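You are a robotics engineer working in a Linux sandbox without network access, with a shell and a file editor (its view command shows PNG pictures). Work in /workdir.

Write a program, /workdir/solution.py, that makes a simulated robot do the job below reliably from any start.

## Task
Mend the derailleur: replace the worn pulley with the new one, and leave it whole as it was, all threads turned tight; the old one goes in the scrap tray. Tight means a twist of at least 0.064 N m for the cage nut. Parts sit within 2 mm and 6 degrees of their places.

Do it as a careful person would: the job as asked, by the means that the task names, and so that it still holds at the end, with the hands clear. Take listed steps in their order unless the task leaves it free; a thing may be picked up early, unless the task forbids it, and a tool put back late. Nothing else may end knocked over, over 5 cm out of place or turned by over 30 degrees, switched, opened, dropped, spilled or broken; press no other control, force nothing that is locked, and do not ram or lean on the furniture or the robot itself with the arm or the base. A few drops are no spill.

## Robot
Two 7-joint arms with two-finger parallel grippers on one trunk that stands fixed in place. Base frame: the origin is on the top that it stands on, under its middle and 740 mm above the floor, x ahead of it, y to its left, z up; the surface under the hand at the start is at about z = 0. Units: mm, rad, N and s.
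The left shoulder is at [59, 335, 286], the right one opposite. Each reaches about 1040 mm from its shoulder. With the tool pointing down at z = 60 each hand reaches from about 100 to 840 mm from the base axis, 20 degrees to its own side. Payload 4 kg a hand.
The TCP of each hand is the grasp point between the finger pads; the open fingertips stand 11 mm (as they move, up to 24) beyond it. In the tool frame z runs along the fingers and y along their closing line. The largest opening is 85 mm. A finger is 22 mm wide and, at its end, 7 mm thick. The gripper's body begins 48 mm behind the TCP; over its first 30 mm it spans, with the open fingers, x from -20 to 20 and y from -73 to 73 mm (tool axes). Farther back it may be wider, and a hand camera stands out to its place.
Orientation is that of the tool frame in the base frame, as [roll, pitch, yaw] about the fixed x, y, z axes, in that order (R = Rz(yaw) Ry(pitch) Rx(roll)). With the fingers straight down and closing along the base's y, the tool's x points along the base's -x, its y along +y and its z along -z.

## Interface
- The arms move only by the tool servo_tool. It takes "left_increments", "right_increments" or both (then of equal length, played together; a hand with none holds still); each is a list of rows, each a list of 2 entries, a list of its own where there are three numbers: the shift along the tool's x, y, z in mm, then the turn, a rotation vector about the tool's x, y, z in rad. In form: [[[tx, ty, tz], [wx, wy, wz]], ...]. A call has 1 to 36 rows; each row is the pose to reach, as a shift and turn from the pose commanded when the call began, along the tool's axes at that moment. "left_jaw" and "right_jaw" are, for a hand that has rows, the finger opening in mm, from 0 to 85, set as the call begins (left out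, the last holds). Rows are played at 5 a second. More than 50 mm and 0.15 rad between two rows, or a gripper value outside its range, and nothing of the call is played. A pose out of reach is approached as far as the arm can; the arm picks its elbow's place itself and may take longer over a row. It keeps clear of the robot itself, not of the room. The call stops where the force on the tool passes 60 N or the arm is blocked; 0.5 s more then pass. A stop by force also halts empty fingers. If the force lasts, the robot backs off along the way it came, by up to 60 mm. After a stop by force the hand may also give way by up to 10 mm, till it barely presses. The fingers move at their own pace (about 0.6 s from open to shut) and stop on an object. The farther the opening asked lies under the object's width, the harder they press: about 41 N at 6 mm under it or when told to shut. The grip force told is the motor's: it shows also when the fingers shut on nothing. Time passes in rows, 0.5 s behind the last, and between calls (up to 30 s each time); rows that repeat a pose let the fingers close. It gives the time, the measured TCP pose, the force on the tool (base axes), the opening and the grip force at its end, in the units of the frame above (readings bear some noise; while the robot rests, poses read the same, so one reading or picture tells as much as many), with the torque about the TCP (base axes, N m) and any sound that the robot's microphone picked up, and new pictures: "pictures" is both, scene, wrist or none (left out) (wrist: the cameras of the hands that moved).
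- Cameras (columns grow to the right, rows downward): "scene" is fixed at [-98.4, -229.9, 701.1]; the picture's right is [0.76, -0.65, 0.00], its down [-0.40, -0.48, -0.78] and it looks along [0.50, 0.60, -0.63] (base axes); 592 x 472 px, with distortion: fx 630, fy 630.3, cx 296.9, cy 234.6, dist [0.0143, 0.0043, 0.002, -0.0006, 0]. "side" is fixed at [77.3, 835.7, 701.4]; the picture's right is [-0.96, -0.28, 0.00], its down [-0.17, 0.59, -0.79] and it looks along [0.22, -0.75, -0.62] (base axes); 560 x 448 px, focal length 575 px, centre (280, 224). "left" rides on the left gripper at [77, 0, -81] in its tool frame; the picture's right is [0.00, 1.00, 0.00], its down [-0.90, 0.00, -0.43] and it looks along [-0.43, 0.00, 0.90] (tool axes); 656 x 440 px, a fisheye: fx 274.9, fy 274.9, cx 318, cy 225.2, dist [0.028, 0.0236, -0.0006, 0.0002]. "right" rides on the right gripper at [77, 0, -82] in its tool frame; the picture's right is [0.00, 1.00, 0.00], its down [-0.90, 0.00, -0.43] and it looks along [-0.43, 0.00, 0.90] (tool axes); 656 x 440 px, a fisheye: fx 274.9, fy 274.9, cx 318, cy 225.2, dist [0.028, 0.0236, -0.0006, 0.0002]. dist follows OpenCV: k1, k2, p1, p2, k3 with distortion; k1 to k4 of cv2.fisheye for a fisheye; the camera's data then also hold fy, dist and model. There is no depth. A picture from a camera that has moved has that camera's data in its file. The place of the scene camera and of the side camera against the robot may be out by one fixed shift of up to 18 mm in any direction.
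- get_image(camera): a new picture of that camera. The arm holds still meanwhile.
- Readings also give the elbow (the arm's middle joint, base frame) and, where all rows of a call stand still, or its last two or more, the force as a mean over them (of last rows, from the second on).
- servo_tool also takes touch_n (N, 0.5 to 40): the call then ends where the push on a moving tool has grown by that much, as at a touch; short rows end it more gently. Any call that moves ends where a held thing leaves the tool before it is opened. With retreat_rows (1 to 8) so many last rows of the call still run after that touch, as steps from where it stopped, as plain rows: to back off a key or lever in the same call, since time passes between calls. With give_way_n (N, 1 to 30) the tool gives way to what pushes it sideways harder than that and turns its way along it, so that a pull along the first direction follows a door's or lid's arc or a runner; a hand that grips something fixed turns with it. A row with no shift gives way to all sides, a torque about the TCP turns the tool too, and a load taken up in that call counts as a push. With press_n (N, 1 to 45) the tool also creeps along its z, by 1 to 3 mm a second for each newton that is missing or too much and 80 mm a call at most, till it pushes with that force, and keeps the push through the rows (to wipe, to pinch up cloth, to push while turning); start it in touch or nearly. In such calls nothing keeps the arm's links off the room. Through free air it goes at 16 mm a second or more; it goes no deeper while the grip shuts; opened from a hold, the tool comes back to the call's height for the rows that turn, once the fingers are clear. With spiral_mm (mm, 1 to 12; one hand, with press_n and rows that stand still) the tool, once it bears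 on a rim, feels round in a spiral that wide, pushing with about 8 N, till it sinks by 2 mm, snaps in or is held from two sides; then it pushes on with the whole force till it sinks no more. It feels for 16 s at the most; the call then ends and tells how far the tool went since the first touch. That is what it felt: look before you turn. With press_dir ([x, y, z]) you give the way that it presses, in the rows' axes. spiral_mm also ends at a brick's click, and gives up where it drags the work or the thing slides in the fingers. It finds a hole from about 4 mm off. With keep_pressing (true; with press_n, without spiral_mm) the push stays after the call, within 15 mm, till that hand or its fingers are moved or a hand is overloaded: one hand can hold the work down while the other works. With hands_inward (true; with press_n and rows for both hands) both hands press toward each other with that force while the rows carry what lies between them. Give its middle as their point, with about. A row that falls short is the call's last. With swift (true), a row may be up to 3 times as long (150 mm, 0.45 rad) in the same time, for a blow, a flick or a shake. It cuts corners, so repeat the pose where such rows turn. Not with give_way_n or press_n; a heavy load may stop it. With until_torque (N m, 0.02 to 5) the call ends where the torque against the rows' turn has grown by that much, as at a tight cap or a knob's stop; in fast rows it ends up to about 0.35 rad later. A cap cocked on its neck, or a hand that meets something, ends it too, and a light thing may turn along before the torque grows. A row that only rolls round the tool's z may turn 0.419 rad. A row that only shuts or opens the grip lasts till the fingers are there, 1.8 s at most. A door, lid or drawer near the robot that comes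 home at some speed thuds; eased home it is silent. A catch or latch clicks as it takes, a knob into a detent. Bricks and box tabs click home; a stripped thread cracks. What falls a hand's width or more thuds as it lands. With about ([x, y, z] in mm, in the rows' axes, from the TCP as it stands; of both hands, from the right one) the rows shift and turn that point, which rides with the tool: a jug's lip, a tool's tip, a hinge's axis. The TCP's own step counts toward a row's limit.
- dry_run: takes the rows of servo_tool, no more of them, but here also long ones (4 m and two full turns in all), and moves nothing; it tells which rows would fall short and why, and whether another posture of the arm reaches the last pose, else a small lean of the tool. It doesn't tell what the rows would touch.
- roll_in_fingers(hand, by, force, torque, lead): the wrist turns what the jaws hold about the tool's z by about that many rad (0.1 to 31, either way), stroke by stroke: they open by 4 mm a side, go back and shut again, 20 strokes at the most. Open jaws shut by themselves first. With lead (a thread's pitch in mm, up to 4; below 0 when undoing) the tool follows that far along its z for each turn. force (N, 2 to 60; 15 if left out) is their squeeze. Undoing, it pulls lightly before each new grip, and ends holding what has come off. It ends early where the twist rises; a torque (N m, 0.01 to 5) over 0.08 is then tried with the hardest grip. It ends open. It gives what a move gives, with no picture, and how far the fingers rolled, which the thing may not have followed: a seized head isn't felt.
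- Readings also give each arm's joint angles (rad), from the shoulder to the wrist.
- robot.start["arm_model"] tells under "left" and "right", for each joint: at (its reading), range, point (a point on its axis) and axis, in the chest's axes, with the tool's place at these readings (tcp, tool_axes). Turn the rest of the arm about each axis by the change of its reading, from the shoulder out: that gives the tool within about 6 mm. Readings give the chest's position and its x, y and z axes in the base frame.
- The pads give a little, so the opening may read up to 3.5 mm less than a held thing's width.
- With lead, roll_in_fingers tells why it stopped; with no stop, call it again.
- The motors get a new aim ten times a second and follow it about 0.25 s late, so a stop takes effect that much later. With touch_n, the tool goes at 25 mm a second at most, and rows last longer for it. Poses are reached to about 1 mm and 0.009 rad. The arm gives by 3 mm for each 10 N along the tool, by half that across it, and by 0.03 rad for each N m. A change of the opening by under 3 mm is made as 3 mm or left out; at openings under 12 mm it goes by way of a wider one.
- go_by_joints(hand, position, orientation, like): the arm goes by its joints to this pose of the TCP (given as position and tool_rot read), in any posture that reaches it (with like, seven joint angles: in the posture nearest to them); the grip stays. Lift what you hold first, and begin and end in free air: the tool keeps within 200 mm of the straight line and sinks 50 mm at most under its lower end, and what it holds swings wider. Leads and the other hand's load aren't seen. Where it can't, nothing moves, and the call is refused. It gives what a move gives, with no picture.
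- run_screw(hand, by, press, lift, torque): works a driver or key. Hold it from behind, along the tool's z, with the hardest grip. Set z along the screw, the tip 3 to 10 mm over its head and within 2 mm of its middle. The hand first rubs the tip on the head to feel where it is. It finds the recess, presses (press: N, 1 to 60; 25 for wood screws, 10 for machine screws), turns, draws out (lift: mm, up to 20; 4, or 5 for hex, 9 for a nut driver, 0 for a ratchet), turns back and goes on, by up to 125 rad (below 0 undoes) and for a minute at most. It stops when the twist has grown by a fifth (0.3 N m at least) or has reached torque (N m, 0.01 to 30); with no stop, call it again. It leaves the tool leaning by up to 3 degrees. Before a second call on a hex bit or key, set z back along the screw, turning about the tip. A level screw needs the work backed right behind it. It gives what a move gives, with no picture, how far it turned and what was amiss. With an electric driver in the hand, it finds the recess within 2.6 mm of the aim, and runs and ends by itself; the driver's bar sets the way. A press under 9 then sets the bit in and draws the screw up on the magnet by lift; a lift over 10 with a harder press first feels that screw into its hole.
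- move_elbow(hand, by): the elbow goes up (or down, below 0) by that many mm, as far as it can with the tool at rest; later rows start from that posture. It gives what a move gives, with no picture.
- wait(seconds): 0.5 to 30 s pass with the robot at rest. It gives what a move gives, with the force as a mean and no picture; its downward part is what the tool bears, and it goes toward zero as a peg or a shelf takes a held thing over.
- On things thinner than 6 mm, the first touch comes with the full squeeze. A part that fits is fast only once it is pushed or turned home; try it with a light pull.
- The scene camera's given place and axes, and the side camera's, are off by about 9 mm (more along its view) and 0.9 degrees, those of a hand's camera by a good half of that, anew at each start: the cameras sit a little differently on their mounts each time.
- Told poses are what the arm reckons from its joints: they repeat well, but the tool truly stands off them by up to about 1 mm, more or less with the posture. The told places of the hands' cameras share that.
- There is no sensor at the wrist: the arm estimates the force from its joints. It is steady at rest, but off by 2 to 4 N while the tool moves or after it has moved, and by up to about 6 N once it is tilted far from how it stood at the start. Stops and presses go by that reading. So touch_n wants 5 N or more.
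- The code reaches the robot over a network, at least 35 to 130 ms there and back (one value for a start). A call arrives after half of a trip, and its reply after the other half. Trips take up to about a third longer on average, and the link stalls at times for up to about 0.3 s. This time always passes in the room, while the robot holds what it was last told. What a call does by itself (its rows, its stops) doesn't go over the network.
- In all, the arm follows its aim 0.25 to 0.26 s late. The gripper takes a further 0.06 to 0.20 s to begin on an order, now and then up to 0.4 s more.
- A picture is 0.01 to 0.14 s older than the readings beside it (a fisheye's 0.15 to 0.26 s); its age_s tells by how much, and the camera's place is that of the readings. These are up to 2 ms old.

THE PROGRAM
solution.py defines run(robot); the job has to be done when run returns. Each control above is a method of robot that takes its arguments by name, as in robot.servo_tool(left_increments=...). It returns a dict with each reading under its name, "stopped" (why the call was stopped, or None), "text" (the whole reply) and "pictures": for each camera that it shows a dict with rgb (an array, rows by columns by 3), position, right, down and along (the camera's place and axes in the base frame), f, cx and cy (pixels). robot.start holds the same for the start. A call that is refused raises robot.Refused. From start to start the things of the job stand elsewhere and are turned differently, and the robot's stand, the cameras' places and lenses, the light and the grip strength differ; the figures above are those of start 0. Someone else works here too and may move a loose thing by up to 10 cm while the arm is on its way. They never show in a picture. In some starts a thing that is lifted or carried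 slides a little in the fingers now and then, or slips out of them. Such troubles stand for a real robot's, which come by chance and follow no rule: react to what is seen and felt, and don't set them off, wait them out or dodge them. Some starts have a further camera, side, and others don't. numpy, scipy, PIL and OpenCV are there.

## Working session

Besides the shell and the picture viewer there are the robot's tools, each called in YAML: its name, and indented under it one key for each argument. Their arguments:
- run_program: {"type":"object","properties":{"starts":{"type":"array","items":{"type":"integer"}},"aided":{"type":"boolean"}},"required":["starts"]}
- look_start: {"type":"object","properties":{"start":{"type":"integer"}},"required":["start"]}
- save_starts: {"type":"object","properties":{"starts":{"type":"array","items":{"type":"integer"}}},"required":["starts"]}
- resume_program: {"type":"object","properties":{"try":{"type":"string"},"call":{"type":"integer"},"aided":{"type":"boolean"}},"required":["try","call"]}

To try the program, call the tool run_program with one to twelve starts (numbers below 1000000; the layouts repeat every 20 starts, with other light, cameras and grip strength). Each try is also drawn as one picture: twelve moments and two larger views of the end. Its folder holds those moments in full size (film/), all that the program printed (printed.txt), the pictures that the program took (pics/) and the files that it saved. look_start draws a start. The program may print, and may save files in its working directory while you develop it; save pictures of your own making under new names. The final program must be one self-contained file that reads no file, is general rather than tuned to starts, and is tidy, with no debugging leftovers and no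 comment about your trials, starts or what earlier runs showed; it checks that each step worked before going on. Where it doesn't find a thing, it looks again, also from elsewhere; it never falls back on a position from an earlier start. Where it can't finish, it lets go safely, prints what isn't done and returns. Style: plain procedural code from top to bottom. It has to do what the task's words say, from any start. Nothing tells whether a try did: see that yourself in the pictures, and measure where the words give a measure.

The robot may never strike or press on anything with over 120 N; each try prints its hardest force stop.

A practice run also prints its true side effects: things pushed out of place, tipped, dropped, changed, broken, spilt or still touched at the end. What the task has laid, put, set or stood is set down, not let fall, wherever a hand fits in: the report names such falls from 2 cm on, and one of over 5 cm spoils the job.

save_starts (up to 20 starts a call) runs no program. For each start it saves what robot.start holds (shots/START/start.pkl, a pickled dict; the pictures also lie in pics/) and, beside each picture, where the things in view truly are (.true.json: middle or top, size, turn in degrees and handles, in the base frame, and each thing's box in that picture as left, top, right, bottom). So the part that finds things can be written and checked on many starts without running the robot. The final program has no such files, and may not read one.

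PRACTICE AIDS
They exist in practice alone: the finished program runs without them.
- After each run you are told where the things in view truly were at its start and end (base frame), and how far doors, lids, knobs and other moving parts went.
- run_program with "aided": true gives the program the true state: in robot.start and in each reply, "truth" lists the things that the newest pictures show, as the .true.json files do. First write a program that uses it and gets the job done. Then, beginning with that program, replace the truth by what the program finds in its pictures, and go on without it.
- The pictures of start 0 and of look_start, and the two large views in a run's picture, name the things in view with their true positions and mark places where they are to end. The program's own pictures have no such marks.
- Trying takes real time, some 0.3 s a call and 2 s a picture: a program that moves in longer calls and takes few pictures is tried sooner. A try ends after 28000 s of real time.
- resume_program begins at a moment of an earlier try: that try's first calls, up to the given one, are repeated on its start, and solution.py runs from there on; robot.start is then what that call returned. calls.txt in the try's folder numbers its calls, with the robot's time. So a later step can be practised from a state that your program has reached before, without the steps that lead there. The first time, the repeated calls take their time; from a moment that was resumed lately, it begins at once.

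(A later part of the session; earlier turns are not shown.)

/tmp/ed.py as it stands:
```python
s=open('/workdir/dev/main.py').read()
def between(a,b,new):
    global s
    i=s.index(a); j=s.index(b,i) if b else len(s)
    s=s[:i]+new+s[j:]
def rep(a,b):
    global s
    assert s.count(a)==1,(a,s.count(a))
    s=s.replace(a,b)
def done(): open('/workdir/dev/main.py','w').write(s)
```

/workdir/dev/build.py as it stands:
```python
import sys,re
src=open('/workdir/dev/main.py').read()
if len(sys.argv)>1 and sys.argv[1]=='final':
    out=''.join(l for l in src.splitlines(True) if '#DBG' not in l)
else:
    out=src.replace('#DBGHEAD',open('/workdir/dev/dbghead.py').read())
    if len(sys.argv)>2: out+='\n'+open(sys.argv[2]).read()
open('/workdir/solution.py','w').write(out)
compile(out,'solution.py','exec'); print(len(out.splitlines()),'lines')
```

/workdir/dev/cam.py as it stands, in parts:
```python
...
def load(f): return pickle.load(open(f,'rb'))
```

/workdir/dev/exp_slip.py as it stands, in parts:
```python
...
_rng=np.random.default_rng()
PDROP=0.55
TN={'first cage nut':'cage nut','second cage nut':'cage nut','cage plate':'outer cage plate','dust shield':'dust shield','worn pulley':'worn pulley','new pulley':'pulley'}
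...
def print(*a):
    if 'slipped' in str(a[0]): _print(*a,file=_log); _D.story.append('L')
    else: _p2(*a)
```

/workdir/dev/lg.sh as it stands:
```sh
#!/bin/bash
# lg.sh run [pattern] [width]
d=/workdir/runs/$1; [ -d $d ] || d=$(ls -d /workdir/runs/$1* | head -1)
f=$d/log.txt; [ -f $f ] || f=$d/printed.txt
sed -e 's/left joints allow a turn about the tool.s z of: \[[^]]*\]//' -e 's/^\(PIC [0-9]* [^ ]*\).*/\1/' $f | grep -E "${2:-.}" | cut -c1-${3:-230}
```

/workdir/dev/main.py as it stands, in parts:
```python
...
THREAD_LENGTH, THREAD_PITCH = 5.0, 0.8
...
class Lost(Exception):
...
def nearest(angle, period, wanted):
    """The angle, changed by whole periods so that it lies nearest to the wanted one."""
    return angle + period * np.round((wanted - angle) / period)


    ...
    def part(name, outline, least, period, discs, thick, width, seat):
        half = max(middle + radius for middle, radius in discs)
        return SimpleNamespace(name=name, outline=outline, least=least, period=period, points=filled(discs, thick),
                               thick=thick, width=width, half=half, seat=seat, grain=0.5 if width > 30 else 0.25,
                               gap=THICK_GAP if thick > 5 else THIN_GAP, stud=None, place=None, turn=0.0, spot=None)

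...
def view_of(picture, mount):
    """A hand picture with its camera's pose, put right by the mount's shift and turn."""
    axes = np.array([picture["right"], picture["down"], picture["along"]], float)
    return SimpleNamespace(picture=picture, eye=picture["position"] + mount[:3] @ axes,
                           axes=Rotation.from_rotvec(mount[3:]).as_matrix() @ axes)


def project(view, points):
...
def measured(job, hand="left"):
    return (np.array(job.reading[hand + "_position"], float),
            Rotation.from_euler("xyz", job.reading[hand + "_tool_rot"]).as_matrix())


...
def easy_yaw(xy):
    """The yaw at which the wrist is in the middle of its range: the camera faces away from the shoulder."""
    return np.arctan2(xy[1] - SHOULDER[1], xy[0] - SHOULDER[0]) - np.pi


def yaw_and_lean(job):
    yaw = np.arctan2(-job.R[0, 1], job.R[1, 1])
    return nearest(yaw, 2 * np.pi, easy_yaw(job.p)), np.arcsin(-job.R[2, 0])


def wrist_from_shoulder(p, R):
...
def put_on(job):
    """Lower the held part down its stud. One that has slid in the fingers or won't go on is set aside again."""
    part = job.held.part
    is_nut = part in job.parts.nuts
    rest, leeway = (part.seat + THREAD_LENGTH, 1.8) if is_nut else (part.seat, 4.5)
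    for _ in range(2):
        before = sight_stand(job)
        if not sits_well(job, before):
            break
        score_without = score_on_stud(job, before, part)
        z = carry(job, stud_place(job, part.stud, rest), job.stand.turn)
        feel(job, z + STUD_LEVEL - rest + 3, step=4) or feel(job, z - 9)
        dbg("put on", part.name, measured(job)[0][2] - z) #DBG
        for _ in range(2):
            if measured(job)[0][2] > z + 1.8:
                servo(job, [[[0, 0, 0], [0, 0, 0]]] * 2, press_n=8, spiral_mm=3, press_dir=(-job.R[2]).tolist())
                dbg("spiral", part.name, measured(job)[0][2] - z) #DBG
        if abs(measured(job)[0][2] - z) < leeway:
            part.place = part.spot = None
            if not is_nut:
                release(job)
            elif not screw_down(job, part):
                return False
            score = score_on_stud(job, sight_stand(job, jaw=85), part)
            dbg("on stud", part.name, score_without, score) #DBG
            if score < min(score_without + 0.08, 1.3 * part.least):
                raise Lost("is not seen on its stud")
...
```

View /workdir/runs/021_start102/film.png

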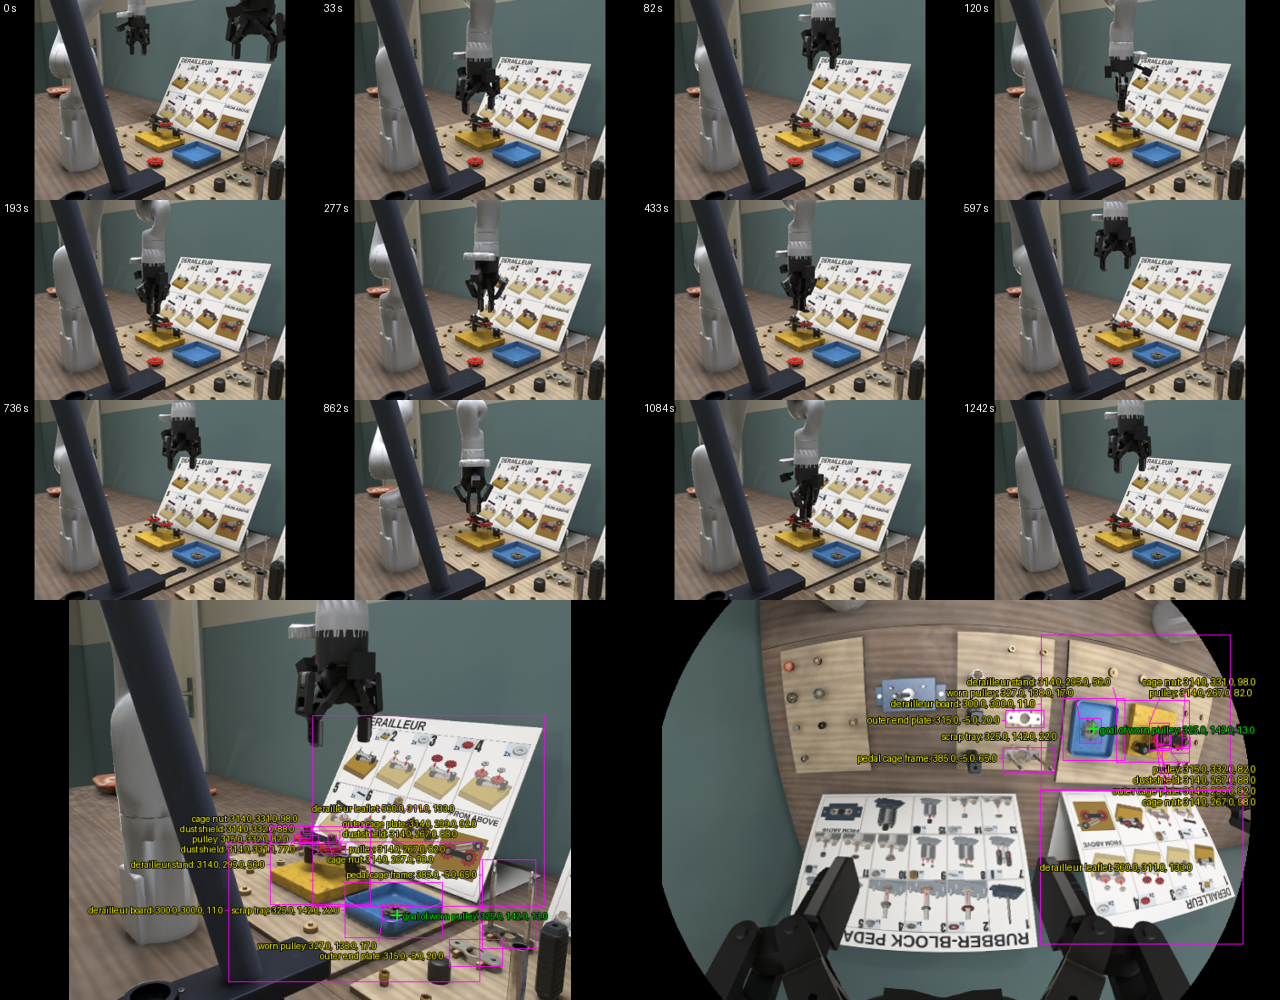

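```bash
cd /workdir && dev/lg.sh 021_start102 . 170 | awk '/ck_park_dust_shield/{f=1} f{print} /## park dust/{if(f) c=1} c{n++} n>4{exit}' | tail -14; dev/lg.sh 021_start102 . 170 | awk '/ck_park_cage_plate/{f=1} f{print} /## park cage/{if(f) c=1} c{n++} n>4{exit}' | tail -14
```

```text
  485.8 rt853 handle/handle/take_off/grip/set_jaw p[314.6 331.4 110.2] e[-0.2  0.   0.7] F[-0.8, 0.7, 1.6] Tz0.03 w22.7/29.7 J 
## gripped dust shield [-0.04 -0.12 23.94] 22.7
  490.6 rt865 handle/handle/take_off/feel/move p[314.5 331.6 129.7] e[-0.3  0.2  0.2] F[-1.7, 1.0, -0.7] Tz-0.25 w22.7/29.5 J 
  491.8 rt867 handle/handle/park/carry/fly/fly/move p[314.2 331.2 146.6] e[-0.6 -0.2  0.3] F[0.2, 0.5, -1.0] Tz-0.14 w22.7/29.7 J 
  495.0 rt871 handle/handle/park/carry/fly/fly/move p[394.5 339.3 146.6] e[-0.2 -0.1  0.3] F[-0.3, -1.0, -1.7] Tz-0.06 w22.7/29.1 J 
  496.2 rt872 handle/handle/park/carry/fly/fly p[394.3 339.1 146.6] e[-0.4 -0.3  0.3] F[-0.8, -0.7, -1.6] Tz-0.09 w22.7/30.3 J[-0.08, 0.3, -0.07, 2.1, 0.03, 0.74, -0.0] 
  497.6 rt874 handle/handle/park/move p[394.1 338.9  69.9] e[-0.6 -0.5 -0.2] F[-2.1, -0.1, 0.5] Tz0.03 w22.7/29.8 J 
  499.7 rt877 handle/handle/park/land/feel/move p[394.2 339.4  37.7] e[-0.5  0.  -0.4] F[-1.6, -0.9, -0.7] Tz0.1 w22.7/29.5 J 
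  502.0 rt886 handle/handle/park/land/feel/move p[395.3 339.3  33.5] e[ 0.6 -0.1  9.4] F[-0.1, -1.3, 0.7] Tz0.0 w22.7/29.7 J  | stopped in row 8 (left hand): the force on
## park dust shield [394.547 339.376  10.164] -0.6002287634424022
  503.4 rt889 handle/handle/park/release/set_jaw p[395.3 339.3  33.5] e[0. 0. 0.] F[-0.5, -1.2, 0.6] Tz-0.01 w29.2/0.1 J 
  504.8 rt890 handle/handle/park/release/feel/move p[394.8 339.3  45.7] e[-0.5  0.   0.2] F[-0.8, 0.6, -1.0] Tz-0.29 w29.2/0.1 J 
  506.6 rt891 survey/look_round/look_at/fly/fly/move p[394.7 339.3 147. ] e[-0.6  0.   0.7] F[-0.7, 0.5, -0.6] Tz-0.25 w29.2/0.0 J 
  509.8 rt893 survey/look_round/look_at/fly/fly/move p[312.7 148.6 259.9] e[-1.4  0.1  0.6] F[-1.7, -1.5, -0.6] Tz-0.17 w85.3/0.0 J 
  427.9 rt782 handle/handle/take_off/grip/set_jaw p[315.  299.1 114.8] e[0.4 0.  0.5] F[-2.6, 1.9, 2.1] Tz0.0 w15.9/30.0 J 
## gripped cage plate [-0.   -0.37 24.54] 15.9
  431.9 rt789 handle/handle/take_off/feel/move p[314.4 299.  130.4] e[-0.2 -0.1  0.1] F[-2.3, 0.6, 0.7] Tz-0.23 w15.9/30.3 J 
  433.2 rt791 handle/handle/park/carry/fly/fly/move p[314.6 299.  147. ] e[ 0.  -0.1  0.7] F[-1.1, -0.2, -0.6] Tz-0.09 w15.9/29.6 J 
  436.4 rt796 handle/handle/park/carry/fly/fly/move p[210.5 115.3 146.1] e[-0.  -0.1 -0.2] F[0.0, -1.0, -0.4] Tz-0.09 w15.9/29.5 J 
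  438.0 rt798 handle/handle/park/carry/fly/fly p[210.2 114.9 145.8] e[-0.3 -0.5 -0.5] F[0.0, -0.8, -0.9] Tz-0.07 w15.9/29.4 J[0.86, 0.16, -0.11, 2.31, 0.03, 0.67, -0.98] 
  439.4 rt799 handle/handle/park/move p[210.  115.4  70.6] e[-0.5  0.  -0.1] F[-3.2, -0.7, -0.1] Tz0.07 w15.9/29.4 J 
  441.7 rt802 handle/handle/park/land/feel/move p[210.1 115.5  38.2] e[-0.4  0.1 -0.5] F[-2.6, 0.6, -0.2] Tz0.01 w15.9/29.6 J 
  443.9 rt807 handle/handle/park/land/feel/move p[210.3 114.9  34.4] e[-0.2 -0.5  9.7] F[-0.8, 1.7, 0.2] Tz-0.07 w15.9/29.6 J  | stopped in row 8 (left hand): the force o
## park cage plate [210.547 115.376  10.164] -0.30062401478768663
  444.8 rt809 handle/handle/park/release/set_jaw p[210.3 114.9  34.3] e[ 0.   0.  -0.1] F[-0.9, 1.6, -0.3] Tz-0.07 w24.8/0.1 J 
  446.2 rt810 handle/handle/park/release/feel/move p[211.1 115.5  46.6] e[0.8 0.6 0.2] F[-1.0, 0.8, 0.7] Tz-0.2 w24.8/0.1 J 
  447.8 rt810 survey/look_round/look_at/fly/fly/move p[210.4 115.6 146.3] e[0.1 0.7 0. ] F[-1.9, 1.3, -1.5] Tz-0.12 w24.8/0.1 J 
  450.9 rt812 survey/look_round/look_at/fly/fly/move p[313.8 149.1 259.4] e[-0.3  0.6  0.1] F[-3.0, -0.2, -0.5] Tz-0.18 w85.3/0.0 J 
```

```bash
cd /workdir && python3 dev/build.py final && cat > /tmp/lf.py <<'EOF'
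import sys,pickle,glob,numpy as np,cv2
sys.path.insert(0,'/workdir'); import solution as S
run=sys.argv[1]
V=[(f,pickle.load(open(f,'rb'))) for f in sorted(glob.glob(f'/workdir/runs/{run}/v*.pkl'))]
V=[(f,v) for f,v in V if v['where'].startswith('survey')]
K=V[0][1]['stand'].place
ref=None
for f,v in V[3::5]:
    view=S.view_of(v['pic'],v['mount'])
    s,y=np.meshgrid(np.arange(10,120,0.5),np.arange(-150,150,0.5),indexing='ij')
    P=np.stack([K[0]+148+s*0.59,K[1]+y,s*0.81],-1)
    px=S.project(view,P).astype(np.float32)
    im=cv2.remap(v['pic']['rgb'],px[...,0],px[...,1],cv2.INTER_CUBIC).astype(np.float32).mean(2)
    if ref is None: ref=im; cv2.imwrite('/tmp/lf.png',im)
    out=[]
    for a,b in ((0,200),(200,400),(400,600)):
        w=cv2.createHanningWindow((b-a,im.shape[0]),cv2.CV_32F)
        out.append(np.round(np.array(cv2.phaseCorrelate(ref[:,a:b].copy(),im[:,a:b].copy(),w)[0])*0.5,1))
    print(f[-8:],v['last']['time_s'],out)
EOF
python3 /tmp/lf.py 021_start102
```

```text
1302 lines
v018.pkl 107.1 [array([0. , 0.2]), array([-0. ,  0.2]), array([0. , 0.2])]
v024.pkl 261.6 [array([-0.3,  0.2]), array([-0.3,  0.3]), array([-0.1,  0.3])]
v030.pkl 411.4 [array([-0.1, -0.3]), array([0. , 0.1]), array([ 0.2, -0.1])]
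v036.pkl 470.0 [array([-0.6,  0.1]), array([-0.5,  0.2]), array([-0.3,  0.2])]
v042.pkl 529.0 [array([-0.2,  0.5]), array([-0.2, -0. ]), array([-0.1,  0. ])]
v050.pkl 594.1 [array([-0.2, -0.3]), array([-0.3, -0.1]), array([-0. , -0.1])]
v059.pkl 668.8 [array([-0.1,  0.6]), array([-0.2,  0.3]), array([-0.1,  0.3])]
v068.pkl 738.1 [array([-0.1,  0.2]), array([-0.4,  0.1]), array([-0. ,  0.2])]
v077.pkl 810.5 [array([-0.5, -0.2]), array([-0.2, -0.1]), array([-0.1,  0.1])]
v086.pkl 1018.0 [array([-0.1,  0. ]), array([-0.4, -0.2]), array([-0.2, -0.3])]
v095.pkl 1226.1 [array([0. , 0.1]), array([0.2, 0.1]), array([0.3, 0.3])][ WARN:0@0.385] global loadsave.cpp:1063 imwrite_ Unsupported depth image for selected encoder is fallbacked to CV_8U.
```

```bash
cd /workdir && dev/lg.sh 021_start102 . 200 | grep -v '   fit' | head -60 | cut -c1-190
```

```text
  3.6 rt2 find_stand/look_at/fly/fly/move p[306.9 270.9 320.1] e[-1.  -0.4  0.1] F[-0.4, 1.8, 0.2] Tz0.02 w85.3/0.1 J 
  4.9 rt3 find_stand/look_at/fly/fly p[307.2 271.3 319.8] e[-0.7 -0.  -0.2] F[-0.5, 1.8, 0.0] Tz0.0 w85.3/0.1 J[0.22, -0.12, -0.0, 1.93, -0.0, 1.34, -1.8] 
PIC 1 find_stand/look_at/look
  9.1 rt7 rest_right_arm p[307.4 271.3 319.9] e[-0.5 -0.  -0.1] F[-0.4, 2.0, -0.1] Tz0.0 w85.3/0.1 J right joints allow a turn about the tool's z of: [5.585, -0.349]
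  10.7 rt8 calibrate/look_at/fly/fly/move p[350.4 254.9 185.2] e[ 0.   0.4 -0.4] F[-1.3, 0.3, 0.5] Tz0.04 w85.3/0.1 J 
  11.5 rt9 calibrate/look_at/fly/fly p[350.5 254.5 185.7] e[ 0.1 -0.   0.1] F[-0.9, 0.4, 0.0] Tz0.0 w85.3/0.0 J[0.23, 0.15, -0.02, 2.14, 0.01, 0.85, -1.83] 
PIC 2 calibrate/look_at/look
  17.1 rt13 calibrate/look_at/fly/fly/move p[329.3 309.2 164.8] e[-0.2  0.1  0. ] F[-0.4, -0.8, -0.6] Tz0.0 w85.3/0.1 J 
  20.1 rt15 calibrate/look_at/fly/fly/move p[310.3 359.5 145.9] e[0.1 0.  0.3] F[-1.0, -0.8, -0.1] Tz-0.01 w85.3/0.1 J 
  21.5 rt16 calibrate/look_at/fly/fly p[310.2 359.3 145.6] e[-0.  -0.2  0. ] F[-1.2, -1.0, -0.2] Tz-0.12 w85.3/0.0 J[-0.15, 0.14, -0.03, 2.34, 0.0, 0.66, 1.69] 
PIC 3 calibrate/look_at/look
  26.0 rt20 calibrate/look_at/fly/fly/move p[254.3 303.3 145.5] e[-0.1 -0.2 -0.1] F[0.4, 0.3, -0.5] Tz0.03 w85.3/0.0 J 
  26.8 rt20 calibrate/look_at/fly/fly p[254.5 303.5 145.5] e[ 0.1  0.  -0.1] F[0.7, 0.5, -0.6] Tz0.04 w85.3/0.1 J[0.12, 0.02, -0.01, 2.48, 0.0, 0.64, -0.13] 
PIC 4 calibrate/look_at/look
  31.4 rt25 calibrate/look_at/fly/fly/move p[270.7 247.2 145.4] e[ 0.3 -0.4 -0.2] F[-0.8, -1.3, 0.5] Tz-0.08 w85.3/0.0 J 
  32.2 rt25 calibrate/look_at/fly/fly p[270.5 247.4 145.3] e[ 0.1 -0.2 -0.3] F[-0.9, -1.4, 0.6] Tz-0.07 w85.3/0.0 J[0.35, 0.09, -0.03, 2.4, 0.01, 0.65, -1.96] 
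PIC 5 calibrate/look_at/look
  34.6 rt28 calibrate/look_at/fly/fly/move p[310.4 248.1 145.5] e[-0.   0.5 -0.1] F[-0.5, 0.2, -0.3] Tz-0.07 w85.3/0.1 J 
  35.5 rt29 calibrate/look_at/fly/fly p[310.3 247.9 145.7] e[-0.1  0.3  0.1] F[-0.5, -0.1, -0.6] Tz-0.06 w85.3/0.0 J[0.31, 0.16, -0.0, 2.31, 0.0, 0.67, -1.88] 
PIC 6 calibrate/look_at/look
  40.0 rt33 calibrate/look_at/fly/fly/move p[323.8 304.4 153. ] e[ 0.5 -0.1 -0.4] F[-1.9, 0.6, 1.7] Tz0.06 w85.3/0.1 J 
  43.0 rt34 calibrate/look_at/fly/fly/move p[335.4 357.2 160.7] e[0.2 0.2 0.1] F[-1.0, 1.2, -1.2] Tz-0.11 w85.3/0.0 J 
  44.5 rt35 calibrate/look_at/fly/fly p[335.  356.9 160.3] e[-0.2 -0.1 -0.3] F[-0.7, 1.6, -0.5] Tz-0.07 w85.3/0.1 J[-0.13, 0.15, -0.03, 2.25, 0.0, 0.74, 1.66] 
PIC 7 calibrate/look_at/look
## calibrated 93.6 [  2.212   0.397  15.337  -0.003  -0.003  -0.004 314.757 331.712 314.683 267.99 ] [-0.2 -0.   0.2 -0.2  0.2 -0.2  0.2 -0.3  0.2 -0.2 -0.3 -0.2 -0.1  0.3 -0.2  0.3  0.1  0.
  49.0 rt40 calibrate/fly/fly/move p[323.8 327.2 153.1] e[-0.8 -0.1  0.3] F[-1.7, 1.0, 0.9] Tz-0.06 w0.0/24.3 J 
  52.0 rt41 calibrate/fly/fly/move p[314.6 299.4 145.6] e[-0.1 -0.5  0. ] F[-1.2, -0.6, -0.2] Tz-0.07 w0.0/24.6 J 
  53.5 rt43 calibrate/fly/fly p[314.9 299.7 145.6] e[ 0.2 -0.2  0. ] F[-1.5, -0.3, 0.7] Tz-0.12 w0.0/24.5 J[0.15, 0.14, 0.04, 2.33, -0.0, 0.67, -1.68] 
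  55.5 rt44 calibrate/land/feel/move p[314.9 299.9 121.1] e[0.2 0.  0.1] F[-0.9, 0.1, 0.6] Tz0.27 w0.0/24.0 J 
  57.5 rt51 calibrate/land/feel/move p[314.2 300.1 117.7] e[-0.5  0.2 10.7] F[-0.6, -0.1, 0.8] Tz0.22 w0.0/24.4 J  | stopped in row 7 (left hand): the force on the tool changed by as much as
## calibrated 94.26364791498325 [  2.216   0.681  14.742  -0.003  -0.003  -0.004 314.755 331.71  314.683 267.99 ] [-0.2 -0.   0.2 -0.2  0.2 -0.2  0.2 -0.3  0.2 -0.2 -0.3 -0.2 -0.   0.3 -0.2 
  58.5 rt54 calibrate/sight_stand/look_at/fly/fly/move p[314.3 299.7 146.7] e[ 0.1 -0.4  0.4] F[-1.8, -0.2, -1.0] Tz-0.16 w0.0/23.9 J 
  59.5 rt54 calibrate/sight_stand/look_at/fly/fly/move p[310.5 250.6 146.2] e[ 0.1 -0.6 -0.1] F[-2.5, 1.2, -1.2] Tz0.01 w85.3/0.0 J 
  60.4 rt55 calibrate/sight_stand/look_at/fly/fly p[310.4 250.9 146.3] e[-0.  -0.3  0. ] F[-2.6, 1.3, -1.1] Tz0.01 w85.3/0.1 J[0.29, 0.16, -0.01, 2.31, 0.0, 0.68, -1.87] 
PIC 8 calibrate/sight_stand/look_at/look
  63.5 rt58 calibrate/sight_stand/look_at/fly/fly/move p[314.  246.9 146.5] e[-0.2  0.   0.2] F[-2.9, 0.2, 0.3] Tz-0.05 w85.3/0.0 J 
  64.2 rt59 calibrate/sight_stand/look_at/fly/fly p[313.9 247.  146.5] e[-0.3  0.1  0.2] F[-2.8, 0.3, 0.2] Tz-0.05 w85.3/0.1 J[0.3, 0.17, -0.02, 2.3, 0.0, 0.68, -1.88] 
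PIC 9 calibrate/sight_stand/look_at/look
## studs [[-32.335   0.105]
 [ 31.385   0.237]] [np.float32(0.004683866), np.float32(0.2544205)]
  67.2 rt61 look_round/look_at/fly/fly/move p[314.  148.6 259.6] e[-0.1  0.1  0.3] F[-0.7, 0.6, 0.0] Tz-0.16 w85.3/0.0 J 
  68.2 rt62 look_round/look_at/fly/fly p[314.1 148.9 259.2] e[ 0.   0.4 -0.1] F[-0.5, 0.6, 0.0] Tz-0.16 w85.3/0.1 J[0.49, 0.07, -0.13, 1.95, 0.01, 1.12, -2.2] 
PIC 10 look_round/look_at/look
  71.1 rt65 look_round/look_at/fly/fly/move p[204.  278.6 259.1] e[-0.5 -0.2 -0.2] F[-1.0, -0.7, 0.4] Tz-0.18 w85.3/0.0 J 
  72.0 rt66 look_round/look_at/fly/fly p[204.2 278.5 259.1] e[-0.3 -0.3 -0.2] F[-0.8, -0.5, 0.1] Tz-0.18 w85.3/0.1 J[0.37, -0.34, 0.02, 2.28, 0.01, 1.2, -1.92] 
PIC 11 look_round/look_at/look
  75.8 rt68 look_round/look_at/fly/fly/move p[314.9 438.1 259.2] e[-0.1 -0.4 -0.1] F[0.2, -0.4, 1.0] Tz-0.08 w85.3/0.2 J 
  78.8 rt70 look_round/look_at/fly/fly p[314.9 438.2 259.5] e[-0.1 -0.3  0.2] F[-0.4, -0.3, 0.3] Tz-0.12 w85.3/0.0 J[-0.13, -0.02, 0.28, 2.04, 0.01, 1.12, -1.17] 
PIC 12 look_round/look_at/look
  81.7 rt73 look_round/look_at/fly/fly/move p[389.7 277.5 258.6] e[ 0.2 -0.8 -0.7] F[-2.0, 0.3, -0.1] Tz-0.05 w85.3/0.1 J 
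  82.4 rt74 look_round/look_at/fly/fly p[389.2 278.1 259.6] e[-0.3 -0.2  0.3] F[-1.6, 0.9, -0.5] Tz-0.13 w85.3/0.1 J[0.16, 0.12, 0.01, 1.9, -0.0, 1.13, -1.72] 
PIC 13 look_round/look_at/look
  84.9 rt76 look_round/look_at/fly/fly/move p[314.4 318.  258.8] e[-0.2 -0.5 -0.5] F[0.3, -1.0, 0.0] Tz-0.04 w85.3/0.0 J 
  85.8 rt77 look_round/look_at/fly/fly p[314.8 317.7 258.8] e[ 0.2 -0.8 -0.5] F[0.6, -1.1, 0.0] Tz-0.04 w85.3/0.0 J[0.1, -0.07, 0.06, 2.09, 0.0, 1.12, -1.62] 
PIC 14 look_round/look_at/look
## board [222 128] [303 159]
  89.7 rt81 survey/look_round/look_at/fly/fly/move p[313.9 148.1 259.2] e[-0.2 -0.4 -0.1] F[-0.7, 1.7, -0.1] Tz0.0 w85.3/0.0 J 
  91.2 rt82 survey/look_round/look_at/fly/fly p[313.9 148.2 259.3] e[-0.2 -0.3  0. ] F[-1.5, 1.4, 0.2] Tz-0.08 w85.3/0.1 J[0.54, 0.07, -0.09, 1.95, 0.0, 1.12, -2.19] 
PIC 15 survey/look_round/look_at/look
  94.2 rt85 survey/look_round/look_at/fly/fly/move p[204.2 279.  259.1] e[-0.3  0.2 -0.2] F[-0.3, -0.5, -0.3] Tz-0.16 w85.3/0.1 J 
```

```bash
cd /workdir && cp dev/main.py dev/main_v5.py && cat > /tmp/e1.py <<'EOF'
exec(open('/tmp/ed.py').read())
rep('''def yaw_and_lean(job):
    yaw = np.arctan2(-job.R[0, 1], job.R[1, 1])
    return nearest(yaw, 2 * np.pi, easy_yaw(job.p)), np.arcsin(-job.R[2, 0])
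''','''def yaw_and_lean(job):
    """The yaw is counted the way round that the wrist is wound."""
    yaw, wound = np.arctan2(-job.R[0, 1], job.R[1, 1]), job.reading["left_joint angles"][6]
    return nearest(yaw, 2 * np.pi, easy_yaw(job.p) - wound), np.arcsin(-job.R[2, 0])
''')
rep('''    rest, leeway = (part.seat + THREAD_LENGTH, 1.8) if is_nut else (part.seat, 4.5)
''','''    rest, under, over = (part.seat + THREAD_LENGTH, 1.8, 1.8) if is_nut else (part.seat, 7.0, 4.5)
''')
rep('''        if abs(measured(job)[0][2] - z) < leeway:
''','''        if z - under < measured(job)[0][2] < z + over:
''')
done()
EOF
python3 /tmp/e1.py; python3 - <<'EOF'
import pickle,numpy as np,glob
from scipy.spatial.transform import Rotation
for k in range(20):
    s=pickle.load(open(f'/workdir/shots/{k}/start.pkl','rb'))
    p=np.array(s['left_position']); R=Rotation.from_euler('xyz',s['left_tool_rot']).as_matrix(); J=s['left_joint angles']
    yaw=np.arctan2(-R[0,1],R[1,1]); easy=np.arctan2(p[1]-335,p[0]-59)-np.pi
    y=yaw+2*np.pi*np.round((easy-J[6]-yaw)/2/np.pi); y0=yaw+2*np.pi*np.round((easy-yaw)/2/np.pi)
    print(k,p,J[6],round(y,2),round(y0,2),round(y-(easy-J[6]),2))
EOF
```

```text
0 [404.6 523.1 311.2] -2.522 0.0 0.0 0.12
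1 [487.7 239.5 281.5] 2.363 -6.28 -6.28 -0.56
2 [477.3 616.7 277.6] -2.337 -0.0 -0.0 0.21
3 [446.1 565.1 297.8] -2.405 0.0 0.0 0.2
4 [491.6 231.9 302.4] 2.4 -6.28 -6.28 -0.51
5 [406.8 213.4 357.7] 2.313 -6.28 -6.28 -0.49
6 [433.9 531.1 308.2] -2.468 -0.0 -0.0 0.19
7 [469.5 272.3 355. ] 2.63 -6.29 -6.29 -0.37
8 [430.2 569.8 346.9] -2.34 -0.0 -0.0 0.24
9 [470.8 526.  308.3] -2.417 0.0 0.0 0.29
10 [396.9 484.6 296.3] -2.559 0.0 0.0 0.17
11 [396.4 540.6 361.4] -2.442 -0.0 -0.0 0.15
12 [365.2 505.7 354.4] -2.562 0.0 0.0 0.07
13 [410.6 630.5 275.5] -2.337 0.0 0.0 0.11
14 [413.1 200.3 301.2] 2.669 -6.28 -6.28 -0.11
15 [426.4 172.1 361. ] 2.611 -6.28 -6.28 -0.11
16 [410.9 205.9 351. ] 2.482 -6.28 -6.28 -0.31
17 [423.7 177.4 329. ] 2.615 -6.28 -6.28 -0.12
18 [494.7 225.6 283.6] 2.36 -6.28 -6.28 -0.54
19 [401.9 223.4 324.2] 2.728 -6.28 -6.28 -0.1
```

```bash
cd /workdir && sed -i 's/^PDROP=0.55/PDROP=0.3/' dev/exp_slip.py && python3 dev/build.py dbg dev/exp_slip.py
```

```text
1416 lines
```

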